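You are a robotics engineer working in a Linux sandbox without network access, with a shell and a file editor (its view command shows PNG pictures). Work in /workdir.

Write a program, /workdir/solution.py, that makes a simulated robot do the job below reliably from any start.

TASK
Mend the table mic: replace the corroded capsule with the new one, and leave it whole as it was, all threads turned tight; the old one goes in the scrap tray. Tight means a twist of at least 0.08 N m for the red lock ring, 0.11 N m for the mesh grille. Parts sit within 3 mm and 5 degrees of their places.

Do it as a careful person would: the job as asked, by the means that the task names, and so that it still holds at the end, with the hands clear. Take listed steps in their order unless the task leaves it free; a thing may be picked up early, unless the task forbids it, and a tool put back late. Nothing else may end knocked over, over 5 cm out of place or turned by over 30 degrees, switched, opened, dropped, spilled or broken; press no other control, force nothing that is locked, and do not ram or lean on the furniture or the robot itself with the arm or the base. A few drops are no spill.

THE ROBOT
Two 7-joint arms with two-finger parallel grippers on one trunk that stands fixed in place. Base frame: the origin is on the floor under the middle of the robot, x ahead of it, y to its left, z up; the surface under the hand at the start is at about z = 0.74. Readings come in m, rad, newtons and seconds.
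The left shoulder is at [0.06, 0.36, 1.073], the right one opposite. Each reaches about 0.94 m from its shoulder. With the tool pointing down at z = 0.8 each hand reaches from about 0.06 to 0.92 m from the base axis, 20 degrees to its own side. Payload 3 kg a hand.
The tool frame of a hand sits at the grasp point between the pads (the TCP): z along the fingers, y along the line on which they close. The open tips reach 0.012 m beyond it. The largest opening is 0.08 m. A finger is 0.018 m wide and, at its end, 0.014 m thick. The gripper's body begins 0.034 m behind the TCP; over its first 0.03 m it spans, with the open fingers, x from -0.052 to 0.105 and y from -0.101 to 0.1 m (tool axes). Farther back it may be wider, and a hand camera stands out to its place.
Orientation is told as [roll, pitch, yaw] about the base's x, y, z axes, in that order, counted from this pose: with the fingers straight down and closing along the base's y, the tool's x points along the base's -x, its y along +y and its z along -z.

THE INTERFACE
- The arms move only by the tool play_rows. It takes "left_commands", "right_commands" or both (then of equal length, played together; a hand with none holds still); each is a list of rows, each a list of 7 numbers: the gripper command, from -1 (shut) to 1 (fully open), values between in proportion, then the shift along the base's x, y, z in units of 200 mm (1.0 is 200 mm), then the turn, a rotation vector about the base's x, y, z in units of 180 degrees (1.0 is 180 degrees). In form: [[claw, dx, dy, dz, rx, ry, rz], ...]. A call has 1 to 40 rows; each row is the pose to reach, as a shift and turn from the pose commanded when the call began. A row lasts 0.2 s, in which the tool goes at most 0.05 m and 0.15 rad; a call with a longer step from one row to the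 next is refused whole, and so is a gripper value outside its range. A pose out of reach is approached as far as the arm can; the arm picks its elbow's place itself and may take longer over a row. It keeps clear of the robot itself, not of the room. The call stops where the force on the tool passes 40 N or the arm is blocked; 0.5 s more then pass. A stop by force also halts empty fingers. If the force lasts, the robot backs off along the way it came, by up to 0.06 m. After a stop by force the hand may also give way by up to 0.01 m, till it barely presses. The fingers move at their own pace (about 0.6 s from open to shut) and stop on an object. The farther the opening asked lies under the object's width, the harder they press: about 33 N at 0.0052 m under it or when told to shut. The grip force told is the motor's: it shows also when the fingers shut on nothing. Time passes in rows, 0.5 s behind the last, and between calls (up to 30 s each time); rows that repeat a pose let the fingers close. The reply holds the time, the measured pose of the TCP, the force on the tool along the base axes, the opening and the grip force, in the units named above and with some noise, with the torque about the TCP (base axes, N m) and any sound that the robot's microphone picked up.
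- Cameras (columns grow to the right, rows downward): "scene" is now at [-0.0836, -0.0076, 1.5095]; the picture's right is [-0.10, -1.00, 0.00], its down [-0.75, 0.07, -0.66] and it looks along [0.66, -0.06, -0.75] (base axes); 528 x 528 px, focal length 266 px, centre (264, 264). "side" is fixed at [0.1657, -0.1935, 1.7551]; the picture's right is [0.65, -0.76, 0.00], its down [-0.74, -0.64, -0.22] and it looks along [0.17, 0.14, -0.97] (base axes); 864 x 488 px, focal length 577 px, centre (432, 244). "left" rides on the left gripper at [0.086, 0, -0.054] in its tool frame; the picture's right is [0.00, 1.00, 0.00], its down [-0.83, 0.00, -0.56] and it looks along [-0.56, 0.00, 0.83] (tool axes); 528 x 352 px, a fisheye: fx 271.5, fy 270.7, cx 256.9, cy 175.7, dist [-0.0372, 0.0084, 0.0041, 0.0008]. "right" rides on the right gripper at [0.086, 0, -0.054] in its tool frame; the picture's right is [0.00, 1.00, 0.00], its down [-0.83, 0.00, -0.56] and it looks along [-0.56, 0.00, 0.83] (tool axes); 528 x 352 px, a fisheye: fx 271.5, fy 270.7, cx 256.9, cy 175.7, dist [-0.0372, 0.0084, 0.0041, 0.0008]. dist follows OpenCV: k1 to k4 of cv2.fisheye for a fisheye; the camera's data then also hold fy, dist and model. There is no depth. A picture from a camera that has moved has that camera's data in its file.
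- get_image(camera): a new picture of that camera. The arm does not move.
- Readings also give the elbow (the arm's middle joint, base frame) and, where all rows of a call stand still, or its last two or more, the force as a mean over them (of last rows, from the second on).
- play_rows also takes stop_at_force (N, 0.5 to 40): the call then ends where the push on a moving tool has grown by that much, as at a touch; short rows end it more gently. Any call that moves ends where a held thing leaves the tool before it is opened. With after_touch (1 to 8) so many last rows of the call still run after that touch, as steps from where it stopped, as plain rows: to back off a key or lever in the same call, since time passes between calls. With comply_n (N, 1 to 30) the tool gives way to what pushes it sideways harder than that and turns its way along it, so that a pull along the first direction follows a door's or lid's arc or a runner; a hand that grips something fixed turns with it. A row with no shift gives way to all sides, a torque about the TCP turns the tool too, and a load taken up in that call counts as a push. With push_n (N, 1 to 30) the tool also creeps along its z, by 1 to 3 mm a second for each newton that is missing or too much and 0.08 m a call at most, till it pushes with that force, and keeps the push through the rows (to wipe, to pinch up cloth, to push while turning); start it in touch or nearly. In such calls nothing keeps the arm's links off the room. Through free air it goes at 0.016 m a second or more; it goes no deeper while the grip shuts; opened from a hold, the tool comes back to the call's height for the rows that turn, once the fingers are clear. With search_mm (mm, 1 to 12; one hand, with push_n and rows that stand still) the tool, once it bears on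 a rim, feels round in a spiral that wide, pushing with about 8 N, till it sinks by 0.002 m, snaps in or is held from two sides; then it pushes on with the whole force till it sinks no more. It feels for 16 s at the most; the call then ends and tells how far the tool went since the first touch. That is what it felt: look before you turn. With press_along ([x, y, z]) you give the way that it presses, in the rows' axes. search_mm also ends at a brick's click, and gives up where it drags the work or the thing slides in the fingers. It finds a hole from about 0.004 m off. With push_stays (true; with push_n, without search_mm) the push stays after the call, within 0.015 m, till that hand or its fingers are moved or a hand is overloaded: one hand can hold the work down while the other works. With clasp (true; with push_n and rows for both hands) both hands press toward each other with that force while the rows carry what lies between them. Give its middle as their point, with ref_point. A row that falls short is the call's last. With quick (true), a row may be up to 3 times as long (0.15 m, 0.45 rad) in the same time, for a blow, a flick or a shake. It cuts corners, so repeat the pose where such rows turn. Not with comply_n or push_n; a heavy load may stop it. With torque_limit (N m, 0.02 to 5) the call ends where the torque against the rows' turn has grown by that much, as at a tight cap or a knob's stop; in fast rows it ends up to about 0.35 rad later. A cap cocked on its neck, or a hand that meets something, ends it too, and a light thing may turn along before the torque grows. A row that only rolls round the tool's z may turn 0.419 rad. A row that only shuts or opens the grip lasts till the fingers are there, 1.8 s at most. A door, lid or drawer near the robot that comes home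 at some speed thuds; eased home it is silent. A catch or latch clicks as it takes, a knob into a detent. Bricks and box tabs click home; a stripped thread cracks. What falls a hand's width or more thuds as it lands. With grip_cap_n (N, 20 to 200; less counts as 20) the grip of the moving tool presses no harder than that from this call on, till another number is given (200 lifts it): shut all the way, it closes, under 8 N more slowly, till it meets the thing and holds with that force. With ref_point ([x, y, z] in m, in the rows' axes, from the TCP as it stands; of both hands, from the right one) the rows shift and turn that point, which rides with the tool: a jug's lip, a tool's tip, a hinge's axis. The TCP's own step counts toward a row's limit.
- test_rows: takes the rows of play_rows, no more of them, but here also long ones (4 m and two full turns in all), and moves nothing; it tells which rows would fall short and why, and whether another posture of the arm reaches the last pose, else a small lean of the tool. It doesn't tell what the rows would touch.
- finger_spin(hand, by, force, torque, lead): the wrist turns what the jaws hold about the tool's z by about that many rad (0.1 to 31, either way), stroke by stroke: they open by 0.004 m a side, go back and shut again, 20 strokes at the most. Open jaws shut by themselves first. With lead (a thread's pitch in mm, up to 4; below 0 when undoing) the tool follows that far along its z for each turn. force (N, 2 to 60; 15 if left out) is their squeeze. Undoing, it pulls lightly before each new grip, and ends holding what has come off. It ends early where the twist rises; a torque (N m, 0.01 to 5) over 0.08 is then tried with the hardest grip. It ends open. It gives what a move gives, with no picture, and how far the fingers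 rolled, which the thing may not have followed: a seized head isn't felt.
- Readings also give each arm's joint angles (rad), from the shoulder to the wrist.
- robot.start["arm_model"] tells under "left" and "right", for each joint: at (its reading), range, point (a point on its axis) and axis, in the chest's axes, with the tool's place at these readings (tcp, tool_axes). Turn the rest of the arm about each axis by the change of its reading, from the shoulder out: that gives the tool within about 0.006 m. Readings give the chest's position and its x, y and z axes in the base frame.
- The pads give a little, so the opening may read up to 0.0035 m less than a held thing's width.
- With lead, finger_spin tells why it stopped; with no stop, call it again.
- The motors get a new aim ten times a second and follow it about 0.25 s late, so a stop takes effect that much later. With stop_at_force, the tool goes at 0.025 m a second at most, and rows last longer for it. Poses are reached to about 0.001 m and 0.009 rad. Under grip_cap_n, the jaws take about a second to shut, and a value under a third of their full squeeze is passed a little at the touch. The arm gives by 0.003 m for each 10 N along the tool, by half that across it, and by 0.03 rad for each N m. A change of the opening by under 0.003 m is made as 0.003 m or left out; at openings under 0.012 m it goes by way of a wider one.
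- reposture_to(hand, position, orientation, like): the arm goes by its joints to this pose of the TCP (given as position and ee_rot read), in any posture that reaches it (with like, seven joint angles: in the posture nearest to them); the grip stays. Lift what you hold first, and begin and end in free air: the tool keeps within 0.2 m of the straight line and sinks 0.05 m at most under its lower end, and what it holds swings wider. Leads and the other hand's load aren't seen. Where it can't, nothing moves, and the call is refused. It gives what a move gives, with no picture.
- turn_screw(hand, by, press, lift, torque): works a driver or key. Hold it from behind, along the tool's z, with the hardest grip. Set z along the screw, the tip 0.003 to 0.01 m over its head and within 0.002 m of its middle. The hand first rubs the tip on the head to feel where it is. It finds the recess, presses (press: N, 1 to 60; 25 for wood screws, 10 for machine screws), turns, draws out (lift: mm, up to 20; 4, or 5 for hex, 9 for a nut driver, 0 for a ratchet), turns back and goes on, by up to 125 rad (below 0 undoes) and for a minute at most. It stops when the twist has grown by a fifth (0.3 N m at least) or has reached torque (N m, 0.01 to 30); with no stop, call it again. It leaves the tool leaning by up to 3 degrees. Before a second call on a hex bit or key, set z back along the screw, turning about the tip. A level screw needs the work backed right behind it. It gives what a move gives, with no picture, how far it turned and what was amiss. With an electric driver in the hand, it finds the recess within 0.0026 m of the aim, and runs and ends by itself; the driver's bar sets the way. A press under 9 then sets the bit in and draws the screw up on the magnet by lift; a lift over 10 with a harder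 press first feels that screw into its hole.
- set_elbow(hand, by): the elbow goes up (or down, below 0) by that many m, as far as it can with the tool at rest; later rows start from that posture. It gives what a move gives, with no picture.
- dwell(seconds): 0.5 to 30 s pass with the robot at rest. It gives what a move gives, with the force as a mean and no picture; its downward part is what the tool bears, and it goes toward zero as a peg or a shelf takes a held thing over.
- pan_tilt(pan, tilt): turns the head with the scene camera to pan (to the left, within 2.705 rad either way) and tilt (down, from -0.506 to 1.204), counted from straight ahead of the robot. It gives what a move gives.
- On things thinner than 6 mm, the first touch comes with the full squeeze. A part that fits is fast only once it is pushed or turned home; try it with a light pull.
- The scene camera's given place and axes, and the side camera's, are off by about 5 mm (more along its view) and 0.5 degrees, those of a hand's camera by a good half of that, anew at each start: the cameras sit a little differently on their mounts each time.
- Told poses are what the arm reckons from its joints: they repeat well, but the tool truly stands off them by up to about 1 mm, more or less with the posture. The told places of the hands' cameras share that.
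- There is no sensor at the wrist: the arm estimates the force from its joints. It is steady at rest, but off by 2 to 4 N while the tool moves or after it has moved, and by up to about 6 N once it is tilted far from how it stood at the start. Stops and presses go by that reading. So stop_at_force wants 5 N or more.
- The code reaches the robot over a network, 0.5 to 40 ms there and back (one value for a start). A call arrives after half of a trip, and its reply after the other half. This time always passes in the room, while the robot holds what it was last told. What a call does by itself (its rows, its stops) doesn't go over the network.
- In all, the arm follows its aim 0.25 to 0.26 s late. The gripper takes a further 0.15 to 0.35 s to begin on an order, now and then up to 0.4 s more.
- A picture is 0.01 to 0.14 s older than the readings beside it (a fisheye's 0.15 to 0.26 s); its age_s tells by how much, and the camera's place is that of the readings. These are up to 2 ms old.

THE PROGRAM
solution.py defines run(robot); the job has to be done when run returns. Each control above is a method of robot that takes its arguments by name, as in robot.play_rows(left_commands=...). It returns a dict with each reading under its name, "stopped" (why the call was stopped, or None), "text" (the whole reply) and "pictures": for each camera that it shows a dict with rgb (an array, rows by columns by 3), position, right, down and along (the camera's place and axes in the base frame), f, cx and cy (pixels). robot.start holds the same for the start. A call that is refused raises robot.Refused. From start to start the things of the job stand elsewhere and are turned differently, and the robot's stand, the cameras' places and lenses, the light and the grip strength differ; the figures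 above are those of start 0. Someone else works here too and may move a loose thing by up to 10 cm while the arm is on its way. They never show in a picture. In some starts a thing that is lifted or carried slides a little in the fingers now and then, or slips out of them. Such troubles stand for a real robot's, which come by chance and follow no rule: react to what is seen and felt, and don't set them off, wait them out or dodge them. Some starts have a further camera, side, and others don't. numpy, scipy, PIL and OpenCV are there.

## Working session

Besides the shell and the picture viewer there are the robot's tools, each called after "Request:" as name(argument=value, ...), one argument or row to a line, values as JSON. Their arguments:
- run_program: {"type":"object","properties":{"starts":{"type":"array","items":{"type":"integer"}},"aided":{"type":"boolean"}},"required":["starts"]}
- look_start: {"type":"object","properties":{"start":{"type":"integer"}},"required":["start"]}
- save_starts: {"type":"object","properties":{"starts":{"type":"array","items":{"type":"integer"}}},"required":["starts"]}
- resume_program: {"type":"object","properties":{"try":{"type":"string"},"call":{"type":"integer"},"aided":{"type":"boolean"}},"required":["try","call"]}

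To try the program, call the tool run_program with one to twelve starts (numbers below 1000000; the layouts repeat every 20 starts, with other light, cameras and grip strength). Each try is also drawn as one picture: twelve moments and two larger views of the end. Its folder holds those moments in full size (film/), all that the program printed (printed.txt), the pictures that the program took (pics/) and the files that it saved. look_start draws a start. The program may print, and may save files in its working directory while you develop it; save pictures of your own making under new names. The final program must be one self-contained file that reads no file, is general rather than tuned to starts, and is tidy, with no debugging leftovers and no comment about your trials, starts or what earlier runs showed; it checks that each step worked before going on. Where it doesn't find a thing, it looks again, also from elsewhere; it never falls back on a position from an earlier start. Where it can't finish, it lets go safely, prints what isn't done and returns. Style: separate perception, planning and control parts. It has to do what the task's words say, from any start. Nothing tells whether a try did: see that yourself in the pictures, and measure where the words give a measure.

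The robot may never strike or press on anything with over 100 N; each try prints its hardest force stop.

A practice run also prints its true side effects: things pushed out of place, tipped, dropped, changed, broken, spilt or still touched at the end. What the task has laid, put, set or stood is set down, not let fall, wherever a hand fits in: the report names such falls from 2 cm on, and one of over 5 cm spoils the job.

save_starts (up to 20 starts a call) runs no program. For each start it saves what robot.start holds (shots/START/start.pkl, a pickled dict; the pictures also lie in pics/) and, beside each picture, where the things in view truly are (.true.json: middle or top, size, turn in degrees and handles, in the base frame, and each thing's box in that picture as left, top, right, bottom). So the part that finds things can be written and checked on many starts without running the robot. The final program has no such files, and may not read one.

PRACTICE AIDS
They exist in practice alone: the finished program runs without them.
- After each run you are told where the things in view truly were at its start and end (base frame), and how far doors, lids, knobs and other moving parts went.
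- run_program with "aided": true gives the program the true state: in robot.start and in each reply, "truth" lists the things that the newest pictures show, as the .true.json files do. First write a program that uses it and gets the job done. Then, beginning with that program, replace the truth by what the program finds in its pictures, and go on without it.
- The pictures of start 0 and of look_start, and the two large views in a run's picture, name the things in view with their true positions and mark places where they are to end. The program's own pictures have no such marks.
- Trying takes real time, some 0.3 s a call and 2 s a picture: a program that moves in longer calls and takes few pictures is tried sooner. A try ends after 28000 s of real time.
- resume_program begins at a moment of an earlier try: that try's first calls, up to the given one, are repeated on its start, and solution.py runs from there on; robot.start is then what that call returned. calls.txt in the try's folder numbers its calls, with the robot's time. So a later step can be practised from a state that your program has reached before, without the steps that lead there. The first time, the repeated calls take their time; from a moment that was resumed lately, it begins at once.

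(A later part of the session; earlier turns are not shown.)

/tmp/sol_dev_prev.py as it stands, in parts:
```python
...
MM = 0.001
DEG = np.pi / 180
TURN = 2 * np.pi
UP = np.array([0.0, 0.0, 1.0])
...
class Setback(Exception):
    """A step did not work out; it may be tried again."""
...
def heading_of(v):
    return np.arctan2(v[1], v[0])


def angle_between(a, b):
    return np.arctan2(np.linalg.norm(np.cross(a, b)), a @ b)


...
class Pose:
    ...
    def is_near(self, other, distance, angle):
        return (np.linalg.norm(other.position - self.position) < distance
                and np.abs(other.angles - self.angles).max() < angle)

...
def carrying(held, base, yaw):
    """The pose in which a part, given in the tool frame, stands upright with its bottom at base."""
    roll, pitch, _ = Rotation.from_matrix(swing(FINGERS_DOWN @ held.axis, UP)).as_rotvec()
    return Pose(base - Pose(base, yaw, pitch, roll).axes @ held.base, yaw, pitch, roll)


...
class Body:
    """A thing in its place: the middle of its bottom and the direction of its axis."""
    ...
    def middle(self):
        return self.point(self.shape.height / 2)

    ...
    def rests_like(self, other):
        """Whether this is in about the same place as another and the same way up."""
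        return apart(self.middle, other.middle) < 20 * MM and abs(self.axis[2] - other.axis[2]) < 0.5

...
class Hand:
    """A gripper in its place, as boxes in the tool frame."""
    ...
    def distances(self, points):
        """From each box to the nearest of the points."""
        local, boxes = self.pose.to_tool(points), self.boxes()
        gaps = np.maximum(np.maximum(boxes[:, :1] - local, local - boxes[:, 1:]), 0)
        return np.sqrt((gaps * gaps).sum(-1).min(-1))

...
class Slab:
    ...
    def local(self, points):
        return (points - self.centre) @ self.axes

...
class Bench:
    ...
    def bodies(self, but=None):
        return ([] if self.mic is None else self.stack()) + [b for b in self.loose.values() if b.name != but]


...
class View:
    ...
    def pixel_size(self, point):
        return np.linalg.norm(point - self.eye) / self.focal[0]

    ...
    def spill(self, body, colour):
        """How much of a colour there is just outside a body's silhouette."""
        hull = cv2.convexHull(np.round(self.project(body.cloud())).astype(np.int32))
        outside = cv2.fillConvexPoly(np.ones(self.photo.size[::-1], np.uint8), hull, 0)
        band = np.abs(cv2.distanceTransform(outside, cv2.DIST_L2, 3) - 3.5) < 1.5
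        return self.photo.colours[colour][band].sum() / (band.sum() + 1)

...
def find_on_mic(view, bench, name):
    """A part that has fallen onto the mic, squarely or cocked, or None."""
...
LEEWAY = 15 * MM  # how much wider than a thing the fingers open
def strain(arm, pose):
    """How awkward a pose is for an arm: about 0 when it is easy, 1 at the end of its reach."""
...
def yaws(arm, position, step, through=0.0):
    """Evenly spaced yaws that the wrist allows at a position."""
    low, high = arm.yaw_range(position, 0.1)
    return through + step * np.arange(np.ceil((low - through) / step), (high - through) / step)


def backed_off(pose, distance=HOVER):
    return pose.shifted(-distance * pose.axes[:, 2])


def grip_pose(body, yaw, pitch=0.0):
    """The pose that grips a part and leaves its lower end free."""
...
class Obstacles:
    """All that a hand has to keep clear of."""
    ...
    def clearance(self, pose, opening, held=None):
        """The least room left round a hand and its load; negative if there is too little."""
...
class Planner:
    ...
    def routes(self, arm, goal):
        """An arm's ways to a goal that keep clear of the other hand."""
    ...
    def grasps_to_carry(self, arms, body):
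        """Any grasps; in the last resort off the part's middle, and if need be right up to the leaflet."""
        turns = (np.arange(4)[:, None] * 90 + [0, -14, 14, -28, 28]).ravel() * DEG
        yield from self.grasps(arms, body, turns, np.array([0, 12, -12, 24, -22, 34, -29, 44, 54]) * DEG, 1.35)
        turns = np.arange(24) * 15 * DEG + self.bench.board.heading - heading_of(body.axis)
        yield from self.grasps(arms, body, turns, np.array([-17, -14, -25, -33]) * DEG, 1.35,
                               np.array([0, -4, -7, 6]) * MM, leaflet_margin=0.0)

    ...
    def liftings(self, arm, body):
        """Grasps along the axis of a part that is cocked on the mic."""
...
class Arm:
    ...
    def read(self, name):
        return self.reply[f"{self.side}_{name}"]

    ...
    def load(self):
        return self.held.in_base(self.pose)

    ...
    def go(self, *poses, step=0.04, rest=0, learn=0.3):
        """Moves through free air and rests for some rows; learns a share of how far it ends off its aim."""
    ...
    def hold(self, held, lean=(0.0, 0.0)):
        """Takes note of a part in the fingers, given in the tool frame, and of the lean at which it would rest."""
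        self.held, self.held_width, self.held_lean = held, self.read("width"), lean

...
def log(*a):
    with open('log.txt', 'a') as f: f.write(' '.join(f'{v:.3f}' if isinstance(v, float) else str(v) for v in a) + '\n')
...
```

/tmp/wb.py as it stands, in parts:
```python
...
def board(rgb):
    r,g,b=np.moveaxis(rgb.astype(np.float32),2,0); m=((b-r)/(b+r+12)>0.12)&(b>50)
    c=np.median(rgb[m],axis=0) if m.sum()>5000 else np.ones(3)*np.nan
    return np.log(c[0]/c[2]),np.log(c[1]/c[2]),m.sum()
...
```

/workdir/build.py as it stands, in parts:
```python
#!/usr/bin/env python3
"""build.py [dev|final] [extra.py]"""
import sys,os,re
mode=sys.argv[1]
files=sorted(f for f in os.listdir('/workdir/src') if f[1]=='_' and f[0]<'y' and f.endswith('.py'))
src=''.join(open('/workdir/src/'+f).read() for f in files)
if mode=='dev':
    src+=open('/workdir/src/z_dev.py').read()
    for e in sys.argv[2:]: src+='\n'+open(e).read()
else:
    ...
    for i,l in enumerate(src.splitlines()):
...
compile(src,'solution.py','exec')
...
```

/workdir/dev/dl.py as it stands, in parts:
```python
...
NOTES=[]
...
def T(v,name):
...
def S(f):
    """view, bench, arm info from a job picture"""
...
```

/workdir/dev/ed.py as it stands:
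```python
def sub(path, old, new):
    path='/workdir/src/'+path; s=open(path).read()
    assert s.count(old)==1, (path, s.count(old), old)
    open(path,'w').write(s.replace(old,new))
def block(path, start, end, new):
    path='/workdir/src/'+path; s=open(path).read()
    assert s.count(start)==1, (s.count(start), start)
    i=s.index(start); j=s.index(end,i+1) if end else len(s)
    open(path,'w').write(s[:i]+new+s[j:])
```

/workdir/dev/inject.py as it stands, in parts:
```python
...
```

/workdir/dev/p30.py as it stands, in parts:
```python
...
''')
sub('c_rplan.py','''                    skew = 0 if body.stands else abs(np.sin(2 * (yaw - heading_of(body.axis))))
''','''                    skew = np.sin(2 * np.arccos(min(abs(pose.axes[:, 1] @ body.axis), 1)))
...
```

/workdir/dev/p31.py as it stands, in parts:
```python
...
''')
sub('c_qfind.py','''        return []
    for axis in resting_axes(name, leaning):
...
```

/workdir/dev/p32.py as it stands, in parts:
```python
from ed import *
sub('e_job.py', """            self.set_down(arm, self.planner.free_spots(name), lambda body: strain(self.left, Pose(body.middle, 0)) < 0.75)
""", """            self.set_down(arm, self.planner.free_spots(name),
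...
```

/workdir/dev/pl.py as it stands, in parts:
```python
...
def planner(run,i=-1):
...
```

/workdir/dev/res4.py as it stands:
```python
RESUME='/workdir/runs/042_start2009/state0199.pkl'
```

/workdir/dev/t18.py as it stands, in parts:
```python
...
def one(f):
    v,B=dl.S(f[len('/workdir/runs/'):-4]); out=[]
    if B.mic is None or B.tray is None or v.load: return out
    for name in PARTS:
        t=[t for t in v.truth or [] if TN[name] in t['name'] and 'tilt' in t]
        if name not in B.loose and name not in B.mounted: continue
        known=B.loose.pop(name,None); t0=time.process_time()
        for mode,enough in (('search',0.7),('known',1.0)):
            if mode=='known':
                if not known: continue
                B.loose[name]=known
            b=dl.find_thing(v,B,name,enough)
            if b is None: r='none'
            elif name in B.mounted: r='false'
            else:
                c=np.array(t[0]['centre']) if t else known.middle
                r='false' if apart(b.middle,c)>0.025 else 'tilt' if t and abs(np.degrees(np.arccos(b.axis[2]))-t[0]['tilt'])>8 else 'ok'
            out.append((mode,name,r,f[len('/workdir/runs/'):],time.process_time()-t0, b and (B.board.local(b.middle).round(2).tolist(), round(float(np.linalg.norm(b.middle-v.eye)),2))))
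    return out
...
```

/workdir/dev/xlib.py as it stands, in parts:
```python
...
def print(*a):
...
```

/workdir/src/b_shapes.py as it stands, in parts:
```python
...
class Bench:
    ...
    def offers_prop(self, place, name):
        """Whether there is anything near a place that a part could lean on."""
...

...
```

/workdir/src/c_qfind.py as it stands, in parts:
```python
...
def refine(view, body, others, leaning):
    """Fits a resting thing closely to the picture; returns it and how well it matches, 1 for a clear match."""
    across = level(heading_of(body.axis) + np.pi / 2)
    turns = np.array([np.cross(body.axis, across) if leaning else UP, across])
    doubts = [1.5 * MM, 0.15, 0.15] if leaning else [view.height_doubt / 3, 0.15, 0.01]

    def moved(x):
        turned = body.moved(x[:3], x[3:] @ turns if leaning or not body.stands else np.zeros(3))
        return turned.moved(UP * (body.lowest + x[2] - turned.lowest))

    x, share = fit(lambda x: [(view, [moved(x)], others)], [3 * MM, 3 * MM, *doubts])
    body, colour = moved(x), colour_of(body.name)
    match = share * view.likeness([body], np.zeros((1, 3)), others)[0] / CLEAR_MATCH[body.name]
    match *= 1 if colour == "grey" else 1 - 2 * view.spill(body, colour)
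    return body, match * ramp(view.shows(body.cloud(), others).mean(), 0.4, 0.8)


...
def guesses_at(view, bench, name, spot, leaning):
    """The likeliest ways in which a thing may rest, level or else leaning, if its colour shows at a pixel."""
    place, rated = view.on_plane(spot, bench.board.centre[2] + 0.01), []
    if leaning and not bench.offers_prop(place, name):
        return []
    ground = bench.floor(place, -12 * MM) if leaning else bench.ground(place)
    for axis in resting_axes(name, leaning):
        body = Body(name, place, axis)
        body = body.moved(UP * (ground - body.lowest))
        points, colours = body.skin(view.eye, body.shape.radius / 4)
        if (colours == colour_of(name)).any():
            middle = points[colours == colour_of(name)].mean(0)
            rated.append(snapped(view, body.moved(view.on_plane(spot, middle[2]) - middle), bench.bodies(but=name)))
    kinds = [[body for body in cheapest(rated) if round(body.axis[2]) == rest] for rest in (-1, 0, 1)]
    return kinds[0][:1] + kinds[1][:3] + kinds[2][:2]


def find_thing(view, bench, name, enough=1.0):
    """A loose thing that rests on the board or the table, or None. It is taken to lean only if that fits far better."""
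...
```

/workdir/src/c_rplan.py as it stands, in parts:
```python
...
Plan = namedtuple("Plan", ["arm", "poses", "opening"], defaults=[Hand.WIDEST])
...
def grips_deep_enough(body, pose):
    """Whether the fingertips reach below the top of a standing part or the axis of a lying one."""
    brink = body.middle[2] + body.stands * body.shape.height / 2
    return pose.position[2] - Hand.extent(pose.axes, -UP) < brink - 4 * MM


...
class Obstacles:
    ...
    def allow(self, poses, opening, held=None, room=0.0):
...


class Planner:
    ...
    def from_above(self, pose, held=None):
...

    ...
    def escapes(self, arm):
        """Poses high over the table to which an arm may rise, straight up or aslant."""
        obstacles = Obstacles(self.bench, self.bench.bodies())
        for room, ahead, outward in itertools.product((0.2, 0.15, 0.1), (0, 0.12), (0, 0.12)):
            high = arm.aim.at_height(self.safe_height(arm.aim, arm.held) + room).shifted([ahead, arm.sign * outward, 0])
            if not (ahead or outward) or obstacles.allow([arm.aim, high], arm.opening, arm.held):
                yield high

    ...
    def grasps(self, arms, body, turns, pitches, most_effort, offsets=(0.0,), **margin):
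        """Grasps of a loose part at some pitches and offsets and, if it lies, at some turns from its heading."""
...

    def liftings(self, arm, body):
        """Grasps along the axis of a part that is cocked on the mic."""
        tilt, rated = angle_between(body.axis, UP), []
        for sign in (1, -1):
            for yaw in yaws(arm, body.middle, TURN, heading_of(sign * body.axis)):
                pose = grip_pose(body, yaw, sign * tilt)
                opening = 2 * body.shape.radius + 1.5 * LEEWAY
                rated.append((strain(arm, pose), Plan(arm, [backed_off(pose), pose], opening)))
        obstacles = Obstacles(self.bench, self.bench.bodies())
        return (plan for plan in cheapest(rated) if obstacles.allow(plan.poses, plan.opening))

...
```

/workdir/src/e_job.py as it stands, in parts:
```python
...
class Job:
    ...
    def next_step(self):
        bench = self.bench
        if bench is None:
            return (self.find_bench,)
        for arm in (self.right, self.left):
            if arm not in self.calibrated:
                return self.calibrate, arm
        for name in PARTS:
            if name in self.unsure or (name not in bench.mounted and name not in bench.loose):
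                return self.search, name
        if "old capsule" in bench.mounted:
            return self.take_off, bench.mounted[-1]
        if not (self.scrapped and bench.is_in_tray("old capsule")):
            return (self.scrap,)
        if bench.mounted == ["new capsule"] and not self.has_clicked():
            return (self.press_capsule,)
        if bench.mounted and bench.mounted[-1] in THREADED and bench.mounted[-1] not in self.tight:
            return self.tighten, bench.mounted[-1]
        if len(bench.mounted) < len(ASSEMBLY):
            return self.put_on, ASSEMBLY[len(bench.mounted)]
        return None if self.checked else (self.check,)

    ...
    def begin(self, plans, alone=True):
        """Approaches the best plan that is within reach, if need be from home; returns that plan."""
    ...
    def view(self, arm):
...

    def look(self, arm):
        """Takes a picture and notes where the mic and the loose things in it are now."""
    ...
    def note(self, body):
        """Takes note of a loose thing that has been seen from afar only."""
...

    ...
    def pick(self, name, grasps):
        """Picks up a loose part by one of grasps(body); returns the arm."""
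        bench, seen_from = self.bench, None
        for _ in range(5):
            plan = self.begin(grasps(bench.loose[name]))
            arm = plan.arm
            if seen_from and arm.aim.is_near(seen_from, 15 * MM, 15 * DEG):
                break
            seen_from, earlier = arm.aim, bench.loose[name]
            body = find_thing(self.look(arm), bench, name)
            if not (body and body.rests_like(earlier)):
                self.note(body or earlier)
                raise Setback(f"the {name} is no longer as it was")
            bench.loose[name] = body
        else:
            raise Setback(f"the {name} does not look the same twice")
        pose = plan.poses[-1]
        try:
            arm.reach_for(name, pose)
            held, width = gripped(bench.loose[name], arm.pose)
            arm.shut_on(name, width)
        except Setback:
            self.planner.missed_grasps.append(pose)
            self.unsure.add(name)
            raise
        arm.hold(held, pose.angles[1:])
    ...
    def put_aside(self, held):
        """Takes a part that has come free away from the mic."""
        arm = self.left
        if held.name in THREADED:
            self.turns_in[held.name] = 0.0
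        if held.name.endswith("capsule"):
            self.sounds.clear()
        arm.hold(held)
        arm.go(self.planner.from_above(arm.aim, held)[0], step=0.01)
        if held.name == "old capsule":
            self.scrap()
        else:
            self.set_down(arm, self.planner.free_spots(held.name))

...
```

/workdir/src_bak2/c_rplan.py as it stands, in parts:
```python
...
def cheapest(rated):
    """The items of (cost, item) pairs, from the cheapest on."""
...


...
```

```bash
cd /workdir/dev; cat > t19.py <<'EOF'
from pl import *
P,B,arms=planner('045_start3002')
bs=[]
for k in ('x031','x032'):
    v,B2=S('045_start3002/'+k); b=find_on_mic(v,B2,'old capsule'); print(b.middle*1000,b.axis); bs.append(b)
b=Body('old capsule',(bs[0].base+bs[1].base)/2,bs[0].axis+bs[1].axis); print(b.axis, T(v,'corroded'))
arm=arms[0]
for a in arms: a.reply={a.side+'_ee_rot':[0,0,0],a.side+'_position':a.home.position,a.side+'_width':0.08}
for sign in (1,-1):
    tilt=angle_between(b.axis,UP)
    for yaw in yaws(arm,b.middle,TURN,heading_of(sign*b.axis)):
        pose=grip_pose(b,yaw,sign*tilt); ob=Obstacles(B,B.bodies())
        print(sign,np.degrees(yaw),strain(arm,pose),ob.clearance(pose,2*b.shape.radius+1.5*LEEWAY),ob.clearance(backed_off(pose),0.04), Hand(pose,0.045).distances(ob.things)*1000)
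for p in P.liftings(arm,b): print(p.poses[0].angles, len(list(P.routes(arm,p.poses[0]))))
EOF
python3 t19.py; sed -n 266,290p ../runs/045_start3002/log.txt | grep '^#' | cut -c1-150
```

```text
[ 319.37 -153.59  865.96] [ 0.16 -0.51  0.84]
[ 323.85 -150.12  867.16] [ 0.14 -0.53  0.84]
[ 0.15 -0.52  0.84] [ 0.32 -0.15  0.86]
1 -73.86058762848377 0.7957306223003162 0.01333652152342091 0.06142615869804337 [15.76 33.5  14.8  32.69 51.65 83.65]
-1 -253.86058762848376 0.7957306223003162 0.013336521523420911 0.06142615869804338 [14.8  32.69 15.76 33.5  51.65 83.65]
[-1.29  0.57  0.  ] 0
[-4.43 -0.57  0.  ] 0
#183 343.1 l 22 [0.2826, -0.1469, 0.9084] [0.1, -19.9, 0.2] F [-1.06, 0.86, -2.09] Tz 0.07 w 0.0798 g 0.2   
#184 pic x033 left 
#185 test_rows every row is in reach cpu 5.0
#186 352.6 l 20 [0.3437, -0.1166, 0.9081] [-126.1, -20.3, -0.2] F [0.83, -0.8, -2.24] Tz -0.01 w 0.0798 g 0.0   
#187 pic x034 left 
#188 test_rows every row is in reach cpu 2.9
#189 360.2 l 21 [0.4218, 0.5095, 1.0928] [-0.3, 0.1, 0.0] F [0.18, -0.7, -1.61] Tz -0.05 w 0.0798 g 0.0   
#190 365.1 l 0 [0.42, 0.5101, 1.0931] [-0.2, 0.0, 0.1] F [0.5, -0.3, -2.5] Tz 0.02 w 0.0798 g 0.0 {'hand': 'left', 'position': [0.4201, 0.5098, 1.0929
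#192 370.1 l 22 [0.283, -0.1466, 0.9073] [0.2, -19.9, -0.2] F [-1.6, -0.27, -2.1] Tz 0.04 w 0.0798 g 0.0   
```

```bash
cd /workdir/dev; cat > p33.py <<'EOF'
from ed import *
block('e_job.py', "        bench, seen_from = self.bench, None\n", "        pose = plan.poses[-1]\n        try:", '''        bench = self.bench
        plan = self.begin(grasps(bench.loose[name]))
        for _ in range(3):
            seen_from, earlier = plan.arm.aim, bench.loose[name]
            body = find_thing(self.look(plan.arm), bench, name)
            if not (body and body.rests_like(earlier)):
                self.note(body or earlier)
                raise Setback(f"the {name} is no longer as it was")
            bench.loose[name] = body
            plan = self.begin(grasps(body))
            if plan.arm.aim.is_near(seen_from, 15 * MM, 15 * DEG):
                break
''')
sub('e_job.py', "        pose = plan.poses[-1]\n        try:", "        arm, pose = plan.arm, plan.poses[-1]\n        try:")
sub('e_job.py', "        arm.hold(held)\n        arm.go(self.planner.from_above(arm.aim, held)[0], step=0.01)", "        arm.hold(held, carrying(held, self.bench.mic, 0.0).angles[1:])\n        arm.go(self.planner.from_above(arm.aim, held)[0], step=0.01)")
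block('c_rplan.py', "    def liftings(self, arm, body):", "        obstacles = Obstacles(self.bench, self.bench.bodies())\n        return (plan for plan in cheapest(rated) if obstacles.allow(plan.poses, plan.opening))\n\n    def offerings", '''    def liftings(self, arm, body):
        """Grasps of a part that is cocked on the mic, as nearly along its axis as may be."""
        tilt, opening, rated = angle_between(body.axis, UP), 2 * body.shape.radius + 1.5 * LEEWAY, []
        for sign, share in itertools.product((1, -1), (1, 0.5, 0)):
            for yaw in yaws(arm, body.middle, TURN, heading_of(sign * body.axis)):
                pose = grip_pose(body, yaw, sign * share * tilt)
                rated.append((strain(arm, pose) - share, Plan(arm, [backed_off(pose), pose], opening)))
''')
sub('c_qfind.py', "    if leaning and not bench.offers_prop(place, name):", "    if leaning and not (bench.offers_prop(place, name) and view.pixel_size(place) < 1.4 * MM):")
EOF
python3 p33.py; cat t15.py
python3 - <<'EOF'
s=open('/workdir/dev/t18.py').read()
s=s.replace("            b=dl.find_thing(v,B,name,enough)\n","            dl.NOTES.clear(); b=dl.find_thing(v,B,name,enough)\n").replace("round(float(np.linalg.norm(b.middle-v.eye)),2))))","round(float(np.linalg.norm(b.middle-v.eye)),2), [n[2][0][0] if n[2] else 0 for n in dl.NOTES], round(b.axis[2],1))))")
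open('/workdir/dev/t18.py','w').write(s)
EOF
timeout 570 python3 t18.py
```

```text
"""leaning fit on logged pictures against the truth"""
from dl import *
import re,time
TN={'ring':'red lock','old capsule':'corroded','new capsule':'new caps','foam':'foam','grille':'grille'}
def one(job):
    run,p,name=job
    v,B=S(f'{run}/{p}'); t=[t for t in v.truth or [] if TN[name] in t['name'] and 'tilt' in t]
    B.loose.pop(name,None); t0=time.process_time()
    LAST.clear(); b=find_thing(v,B,name,0.7); m=[max([m for _,m in l[0]],default=0) for l in LAST]
    return job,(np.array(t[0]['centre']),t[0]['tilt']) if t else None,b and (b.middle,b.axis),m,v.eye,time.process_time()-t0
if __name__=='__main__':
    cases=[('044_start3000','ring'),('044_start3004','ring'),('044_start3005','old capsule'),('044_start3006','old capsule'),('044_start3007','ring'),('044_start3008','ring'),('044_start3009','foam')]
    jobs=[]
    for run,name in cases:
        L=open(f'/workdir/runs/{run}/log.txt').read().split('\n')
        i0=[i for i,l in enumerate(L) if l.startswith('INJECT '+name)][0]
        if run in('044_start3004','044_start3007','044_start3008'): i0=[i for i,l in enumerate(L) if "put_on ['ring']" in l][0]
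        if run[-1]=='5': jobs+=[(run,f'x{k:03d}',name) for k in (31,32,34,55,56,57,59)]
        else: jobs+=[(run,re.search(r'x\d+',l)[0],name) for l in L[i0:] if ' pic x' in l][:(8 if run[-1] in '46' else 5)]
    from multiprocessing import Pool
    with Pool(2) as p: R=p.map(one,jobs,2)
    for job,t,b,m,eye,cpu in R:
        s=f'{job[0][-4:]} {job[1]} '+(f'd{np.linalg.norm(t[0]-eye):.2f} tilt {t[1]:3d}' if t else 'unseen')
        print(s,np.round(m,1),f'{((b[0]-t[0])*1000).round().astype(int).tolist()} t{np.degrees(np.arccos(b[1][2])):.0f}' if b and t else '',f'{cpu:.1f}s')
```

```bash
cd /workdir/dev; pkill -f t18.py; nohup python3 t18.py > /tmp/t18_new.txt 2>&1 &
cd /workdir; ls runs/045_start3002/state* | tail -8 | tr '\n' ' '; ls runs/045_start3006/state* | tr '\n' ' ' | sed 's/runs.045_start3006.//g'; echo "RESUME='/workdir/runs/045_start3002/state0172.pkl'" > dev/res4.py; sed -n 236,243p runs/045_start3002/log.txt | cut -c1-60; sed -n 378,383p runs/045_start3006/log.txt | cut -c1-60
```

```text
runs/045_start3002/state0155.pkl runs/045_start3002/state0172.pkl runs/045_start3002/state0181.pkl runs/045_start3002/state0190.pkl runs/045_start3002/state0199.pkl runs/045_start3002/state0208.pkl runs/045_start3002/state0217.pkl runs/045_start3002/state0226.pkl state0000.pkl state0020.pkl state0040.pkl state0045.pkl state0083.pkl state0105.pkl state0127.pkl state0159.pkl state0174.pkl state0198.pkl state0231.pkl state0243.pkl state0284.pkl state0322.pkl state0360.pkl state0398.pkl state0436.pkl state0474.pkl #166 305.1 l 2 [0.3216, -0.1467, 0.9013] [0.0, 0.0, 0.1] F [
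!!!!! the old capsule slipped out of the fingers
#167 306.1 l 1 [0.3214, -0.1469, 0.9011] [0.0, 0.0, 0.1] F [
#169 307.4 l 4 [0.321, -0.1467, 0.956] [0.0, 0.0, 0.1] F [0.
#171 312.1 l 21 [0.4217, 0.5095, 1.0932] [0.0, 0.0, 0.2] F [
#172 313.6 l 1 [0.4217, 0.5095, 1.0932] [0.0, 0.0, 0.2] F [-
===== search ['old capsule']
#174 318.6 l 22 [0.2831, -0.1463, 0.9076] [-0.1, -20.0, 0.1]
#241 458.0 l 10 [0.522, -0.199, 0.8923] [0.0, -0.1, 0.1] F [
#242 461.9 l 16 [0.5219, -0.199, 0.8911] [0.0, -0.2, 0.0] F 
#243 463.6 l 6 [0.5213, -0.199, 0.9196] [0.0, 0.2, 0.0] F [0
===== put_on ['ring']
#245 469.5 l 23 [0.4199, 0.5103, 1.0928] [-0.2, 0.0, 0.0] F 
#246 471.1 l 1 [0.4199, 0.5103, 1.0929] [-0.2, -0.1, 0.0] F 
```

```bash
cd /workdir; python3 build.py dev dev/res4.py
```

```text
dev 2264 lines
```

Request:
resume_program(
  try="runs/045_start3002",
  call=172,
  aided=true,
)

```text
start 3002: the program ran to its end; ended at 979 s after 354 calls; force stops 0; side effects: none; picture: runs/046_start3002/film.png
truly, at the start (base frame, m): new capsule middle [0.414, -0.297, 0.76], turned 146.0 degrees; mesh grille middle [0.32, -0.145, 0.868], turned -90.0 degrees; scrap tray top [0.475, 0.185, 0.753], turned -90.0 degrees; microphone leaflet middle [0.675, -0.025, 0.873], turned -90.0 degrees; scrap tray middle [0.475, 0.185, 0.76], turned -90.0 degrees; blue project board middle [0.38, -0.025, 0.75], turned -90.0 degrees; cooler swing button middle [0.677, -0.669, 0.76], slid to -0.0 (shut 0.0, open 0.001); cooler cool button middle [0.648, -0.7, 0.76], slid to -0.0 (shut 0.0, open 0.001); cooler speed button middle [0.618, -0.731, 0.76], slid to -0.0 (shut 0.0, open 0.001); cooler power button middle [0.589, -0.763, 0.76], slid to -0.0 (shut 0.0, open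 0.001); table mic middle [0.32, -0.145, 0.8], turned -90.0 degrees
truly, at the end (base frame, m): new capsule middle [0.321, -0.146, 0.86], turned 33.0 degrees; mesh grille middle [0.321, -0.146, 0.868], turned -110.0 degrees; corroded capsule middle [0.479, 0.185, 0.771], turned 43.0 degrees; scrap tray top [0.475, 0.185, 0.753], turned -90.0 degrees; teal band t-shirt middle [0.627, 0.569, 0.776], its own corners (two of the hem, then the upper outer ends) [[0.623, 0.648, 0.745], [0.631, 0.576, 0.745], [0.529, 0.52, 0.745], [0.704, 0.624, 0.745]], the middle of its top edge [0.604, 0.485, 0.749], 21% lying open; shirt basket middle [0.618, 0.572, 0.785], turned 180.0 degrees; cooler cool button middle [0.648, -0.7, 0.76], slid to -0.0 (shut 0.0, open 0.001); cooler speed button middle [0.618, -0.731, 0.76], slid to -0.0 (shut 0.0, open 0.001); cooler swing button middle [0.677, -0.669, 0.76], slid to -0.0 (shut 0.0, open 0.001)
truly, parts that move: cooler swing button slides from 0 (shut) to 1 (open) mm: -0 at the start, -0 to -0 on the way, -0 at the end; cooler cool button slides from 0 (shut) to 1 (open) mm: -0 at the start, -0 to -0 on the way, -0 at the end; cooler speed button slides from 0 (shut) to 1 (open) mm: -0 at the start, -0 to -0 on the way, -0 at the end; cooler power button slides from 0 (shut) to 1 (open) mm: -0 at the start, -0 to -0 on the way, -0 at the end; seventh cooler louvre turns from 0 (shut) to 35 (open) degrees: 0 at the start, 0 to 0 on the way, 0 at the end
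Setback: the new capsule had to be moved for a better grip
The ring is tight at 0.39 N m.
Setback: the foam had to be moved for a better grip
Setback: the grille slipped out of the fingers
The grille is tight at 0.35 N m.
The mic is mended.
```

```bash
cd /workdir; echo "RESUME='/workdir/runs/045_start3006/state0243.pkl'" > dev/res4.py; python3 build.py dev dev/res4.py
```

```text
dev 2264 lines
```

Request:
resume_program(
  try="runs/045_start3006",
  call=243,
  aided=true,
)

```text
start 3006: the program ran to its end; ended at 941 s after 263 calls; force stops 0; side effects: none; picture: runs/047_start3006/film.png
truly, at the start (base frame, m): new capsule middle [0.659, -0.284, 0.76], turned -43.0 degrees; mesh grille middle [0.52, -0.195, 0.868], turned -90.0 degrees; scrap tray top [0.675, 0.135, 0.753], turned -90.0 degrees; blue project board middle [0.58, -0.075, 0.75], turned -90.0 degrees; table mic middle [0.52, -0.195, 0.8], turned -90.0 degrees
truly, at the end (base frame, m): new capsule middle [0.522, -0.197, 0.86], turned -58.0 degrees; mesh grille middle [0.522, -0.197, 0.868], turned -37.0 degrees; corroded capsule middle [0.673, 0.134, 0.771], turned -90.0 degrees; scrap tray top [0.675, 0.135, 0.753], turned -90.0 degrees
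Setback: the ring had to be moved for a better grip
The ring is tight at 0.41 N m.
Setback: the foam had to be moved for a better grip
The grille is tight at 0.33 N m.
The mic is mended.
```

```bash
cat /tmp/t18_new.txt
```

```text
search grille {'false': 53, 'none': 63, 'ok': 67, 'tilt': 11}
search foam {'none': 140, 'ok': 49, 'tilt': 1}
search ring {'none': 166, 'ok': 30, 'tilt': 1}
search old capsule {'false': 48, 'none': 125, 'ok': 32, 'tilt': 3}
search new capsule {'none': 150, 'ok': 40}
known grille {'false': 7, 'none': 36, 'ok': 82, 'tilt': 1}
known foam {'none': 44, 'ok': 50}
known ring {'none': 25, 'ok': 31}
known old capsule {'false': 7, 'none': 100, 'ok': 39}
known new capsule {'none': 32, 'ok': 43}
cpu 1.32156826239634
```

```bash
cd /workdir/dev; python3 - <<'EOF'
import pickle
R=pickle.load(open('/tmp/t18_1.pkl','rb')); O=pickle.load(open('/tmp/t18_2.pkl','rb'))
old={(r[0],r[1],r[3]):r[2] for r in O}
for mode,name,kind in (('search','grille','false'),('search','grille','tilt'),('known','grille','false'),('search','old capsule','false'),('search','old capsule','tilt'),('known','old capsule','false')):
    X=[r for r in R if r[:3]==(mode,name,kind) and old.get((r[0],r[1],r[3]))!=kind]
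    print(mode,name,kind,len(X), sorted(r[5][2][-1] for r in X))
    if name=='old capsule' or mode=='known': print('   ',[(r[3][-19:-9],r[5][0],r[5][1]) for r in X][:8])
EOF
```

```text
search grille false 36 [0.2, 0.2, 0.3, 0.4, 0.7, 0.7, 0.7, 0.7, 0.8, 0.8, 0.8, 0.8, 0.8, 0.8, 0.8, 0.8, 0.8, 0.9, 0.9, 0.9, 0.9, 0.9, 0.9, 0.9, 0.9, 0.9, 0.9, 0.9, 1.0, 1.0, 1.0, 1.0, 1.0, 1.1, 1.1, 1.1]
search grille tilt 0 []
known grille false 5 [1.0, 1.1, 1.1, 1.1, 1.1]
    [('t1011/x060', [0.16, -0.16], 0.35), ('t1015/x024', [0.15, -0.12], 0.32), ('t2006/x036', [-0.05, -0.06], 0.18), ('t2016/x036', [-0.03, -0.06], 0.21), ('t2016/x040', [-0.03, -0.06], 0.21)]
search old capsule false 22 [0, 0, 0, 0, 0, 0, 0, 0.2, 0.5, 0.5, 0.6, 0.7, 0.7, 0.7, 0.7, 0.8, 0.8, 0.9, 0.9, 1.0, 1.1, 1.2]
    [('t1011/x036', [0.08, -0.22], 0.34), ('t1011/x064', [0.08, -0.23], 0.36), ('1011/x092_', [0.11, 0.25], 0.68), ('1015/x044_', [0.1, 0.26], 0.63), ('1015/x052_', [0.1, 0.26], 0.63), ('1015/x060_', [-0.19, 0.26], 0.7), ('t1016/x008', [0.09, -0.24], 0.37), ('t1020/x044', [0.1, -0.23], 0.32)]
search old capsule tilt 2 [0, 0.5]
    [('1011/x088_', [0.11, 0.24], 0.66), ('t1022/x044', [0.11, 0.23], 0.48)]
known old capsule false 3 [0, 0, 1.1]
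    [('1022/x068_', [0.1, 0.25], 0.62), ('t2007/x036', [0.09, -0.22], 0.31), ('2008/x064_', [0.1, 0.26], 0.63)]
```

```bash
cd /workdir/dev; cat > p34.py <<'EOF'
from ed import *
sub('c_qfind.py', """    match *= 1 if colour == "grey" else 1 - 2 * view.spill(body, colour)
""", """    match *= 1 - (0.25 * leaning if colour == "grey" else 2 * view.spill(body, colour))
""")
EOF
python3 p34.py; sed -n 324,345p ../runs/045_start3008/log.txt | cut -c1-150; ls ../runs/045_start3008/state* | sed 's/.*state//' | tr '\n' ' '; cat > t19.py <<'EOF'
from pl import *
fs=sorted(glob.glob('/workdir/runs/045_start3008/state*.pkl'))
for i,f in enumerate(fs[:16]):
    P,B,arms=planner('045_start3008',i)
    if 'old capsule' in B.loose:
        b=B.loose['old capsule']; print(f[-8:],B.board.local(b.middle),b.middle*1000,b.axis,b.lowest,B.board.half,B.board.heading, [(p.arm.side,np.degrees(p.poses[1].angles).round()) for p in itertools.islice(P.grasps_to_carry(arms,b),3)])
EOF
python3 t19.py
```

```text
===== scrap []
#193 test_rows every row is in reach cpu 4.8
#194 375.4 l 21 [0.4187, 0.5081, 1.0932] [0.1, 0.2, 0.2] F [1.31, -0.13, -1.09] Tz -0.1 w 0.0799 g 0.1   
#195 377.1 l 0 [0.4201, 0.5095, 1.0928] [0.1, -0.2, 0.1] F [0.0, 0.6, 1.4] Tz 0.09 w 0.0799 g 0.1 {'hand': 'left', 'position': [0.42019999999999996, 0
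#197 383.2 l 24 [0.4642, -0.1923, 0.8176] [-90.0, 0.4, -0.3] F [-0.84, 0.1, 0.43] Tz 0.1 w 0.0799 g 0.0   
#198 384.5 l 1 [0.4642, -0.1922, 0.8176] [-90.0, 0.4, -0.3] F [-0.87, 0.39, 0.64] Tz 0.09 w 0.0551 g 0.0   
#199 pic x038 left 
nest False [(2.3, [0.0, 0.0, 1.0]), (2.3, [0.0, 0.0, 1.0])]
new capsule False [(1.7, [-1.0, 0.3, -0.1]), (1.7, [-1.0, 0.3, -0.1])]
old capsule False [(0.8, [-1.0, 0.2, -0.1]), (0.8, [-0.9, 0.4, -0.1])]
old capsule True [(0.8, [-0.9, 0.3, -0.2]), (0.8, [-1.0, 0.2, 0.2])]
new capsule False [(1.7, [-1.0, 0.3, -0.1]), (1.7, [-1.0, 0.3, -0.1])]
#200 test_rows every row is in reach cpu 3.0
#201 388.7 l 3 [0.4642, -0.1913, 0.8179] [-91.0, -0.1, -0.3] F [-1.2, 0.6, 0.66] Tz 0.03 w 0.0551 g 0.0   
#202 391.7 l 12 [0.4645, -0.1913, 0.7634] [-91.3, 0.0, 0.0] F [-0.3, 1.1, 2.0] Tz 0.04 w 0.0551 g 0.0 {'stop_at_force': 7.0}  
#203 393.3 l 1 [0.4645, -0.1912, 0.7631] [-91.3, 0.0, 0.0] F [-0.14, 1.22, 1.99] Tz 0.06 w 0.0359 g 29.5   
#204 395.5 l 8 [0.4645, -0.1909, 0.8897] [-91.3, 0.0, -0.1] F [0.5, -0.7, -1.8] Tz -0.11 w 0.0267 g 0.1   
!!!!! the new capsule slipped out of the fingers
#205 396.8 l 1 [0.4644, -0.191, 0.8899] [-91.3, 0.0, 0.0] F [0.26, -0.79, -1.66] Tz -0.11 w 0.0421 g 0.1  ['heard: thud'] 
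#207 398.2 l 4 [0.4644, -0.1908, 0.9448] [-91.3, 0.0, 0.0] F [-0.7, 0.5, -1.2] Tz -0.16 w 0.0421 g 0.0   
#209 403.2 l 22 [0.4187, 0.5084, 1.0934] [-0.1, -0.1, 0.0] F [0.19, 0.03, 0.08] Tz -0.11 w 0.0421 g 0.0   
#210 404.5 l 1 [0.4188, 0.5084, 1.0934] [-0.1, -0.1, 0.0] F [0.17, 0.05, 0.08] Tz -0.12 w 0.0799 g 0.0   
0000.pkl 0020.pkl 0040.pkl 0043.pkl 0073.pkl 0088.pkl 0110.pkl 0147.pkl 0171.pkl 0192.pkl 0210.pkl 0225.pkl 0243.pkl 0258.pkl 0264.pkl 0286.pkl 0375.pkl 0463.pkl 0552.pkl 0640.pkl 0729.pkl 0817.pkl 0192.pkl [ 0.16 -0.13] [544.45 -95.68 753.81] [-0.87  0.14  0.47] 0.7399835540808434 [0.15 0.29] 0.0 []
0210.pkl [ 0.16 -0.13] [544.45 -95.68 753.81] [-0.87  0.14  0.47] 0.7399835540808434 [0.15 0.29] 0.0 []
0225.pkl [ 0.16 -0.13] [544.45 -95.68 753.81] [-0.87  0.14  0.47] 0.7399835540808434 [0.15 0.29] 0.0 []
0243.pkl [ 0.16 -0.13] [544.45 -95.68 753.81] [-0.87  0.14  0.47] 0.7399835540808434 [0.15 0.29] 0.0 []
0258.pkl [ 0.16 -0.13] [544.45 -95.68 753.81] [-0.87  0.14  0.47] 0.7399835540808434 [0.15 0.29] 0.0 []
0264.pkl [ 0.16 -0.13] [544.45 -95.68 753.81] [-0.87  0.14  0.47] 0.7399835540808434 [0.15 0.29] 0.0 []
0286.pkl [ 0.16 -0.13] [544.45 -95.68 753.81] [-0.87  0.14  0.47] 0.7399835540808434 [0.15 0.29] 0.0 []
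```

```bash
cd /workdir/dev; cat > t20.py <<'EOF'
"""slip rate by kind of grasp"""
import glob,re
from collections import Counter
C=Counter(); ex={}
for f in sorted(glob.glob('/workdir/runs/0[2-4]*_start*/log.txt')):
    L=open(f).read().split('\n')
    if any(l.startswith('INJECT') for l in L) and f.split('/')[3][:3] not in ('044','045'): continue
    slipstart=sum('slipped out' in l for l in L)>sum(l.startswith('INJECT') for l in L)
    for i,l in enumerate(L):
        m=re.match(r'#\d+ \S+ [lr] 1 \[\S+ \S+ (\S+)\] \[\S+ (\S+), .* w (\S+) g (\S+)',l)
        if m and float(m[1])<0.81 and float(m[4])>10 and float(m[3])>0.009:
            w=float(m[3]); kind='cap' if 0.0135<w<0.018 else 'ringends' if w<0.0135 else 'flange' if w<0.025 else 'ring' if w<0.0335 else 'capends' if w<0.038 else 'grille' if w<0.05 else 'grilleends'
            out='?'
            for k in L[i+1:]:
                if k.startswith('INJECT'): break
                if 'slipped out' in k: out='slip'; break
                m2=re.match(r'#\d+ \S+ [lr] 1 .* g (\S+)',k)
                if m2 and float(m2[1])<1: out='ok'; break
            C[kind,out]+=1
            if kind=='capends': ex.setdefault(out,[]).append(f.split('/')[3][-14:])
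print(sorted(C.items())); print(ex.get('slip'))
EOF
python3 t20.py
```

```text
[(('cap', '?'), 4), (('cap', 'ok'), 147), (('cap', 'slip'), 11), (('capends', '?'), 2), (('capends', 'ok'), 77), (('capends', 'slip'), 9), (('flange', 'ok'), 18), (('grille', '?'), 1), (('grille', 'ok'), 110), (('grille', 'slip'), 7), (('grilleends', 'ok'), 5), (('ring', 'ok'), 154), (('ring', 'slip'), 1)]
['031_start184', '033_start204', '034_start217', '042_start2009', '044_start3002', '044_start3002', '044_start3002', '044_start3002', '045_start3008']
```

```bash
cd /workdir/dev; cat > p35.py <<'EOF'
from ed import *
sub('c_rplan.py', """    brink = body.middle[2] + body.stands * body.shape.height / 2
""", """    half = body.shape.height / 2
    rise = half if body.stands else np.clip((pose.position - body.middle) @ body.axis, -half, half) * body.axis[2]
    brink = body.middle[2] + rise
""")
EOF
python3 p35.py; python3 t19.py | head -1; cd ..; python3 build.py final; python3 build.py dev dev/inject.py
```

```text
0192.pkl [ 0.16 -0.13] [544.45 -95.68 753.81] [-0.87  0.14  0.47] 0.7399835540808434 [0.15 0.29] 0.0 [('left', array([  5., -12.,   0.])), ('right', array([  5., -12.,   0.])), ('left', array([  0., -14.,   0.]))]
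final 2158 lines
dev 2282 lines
```

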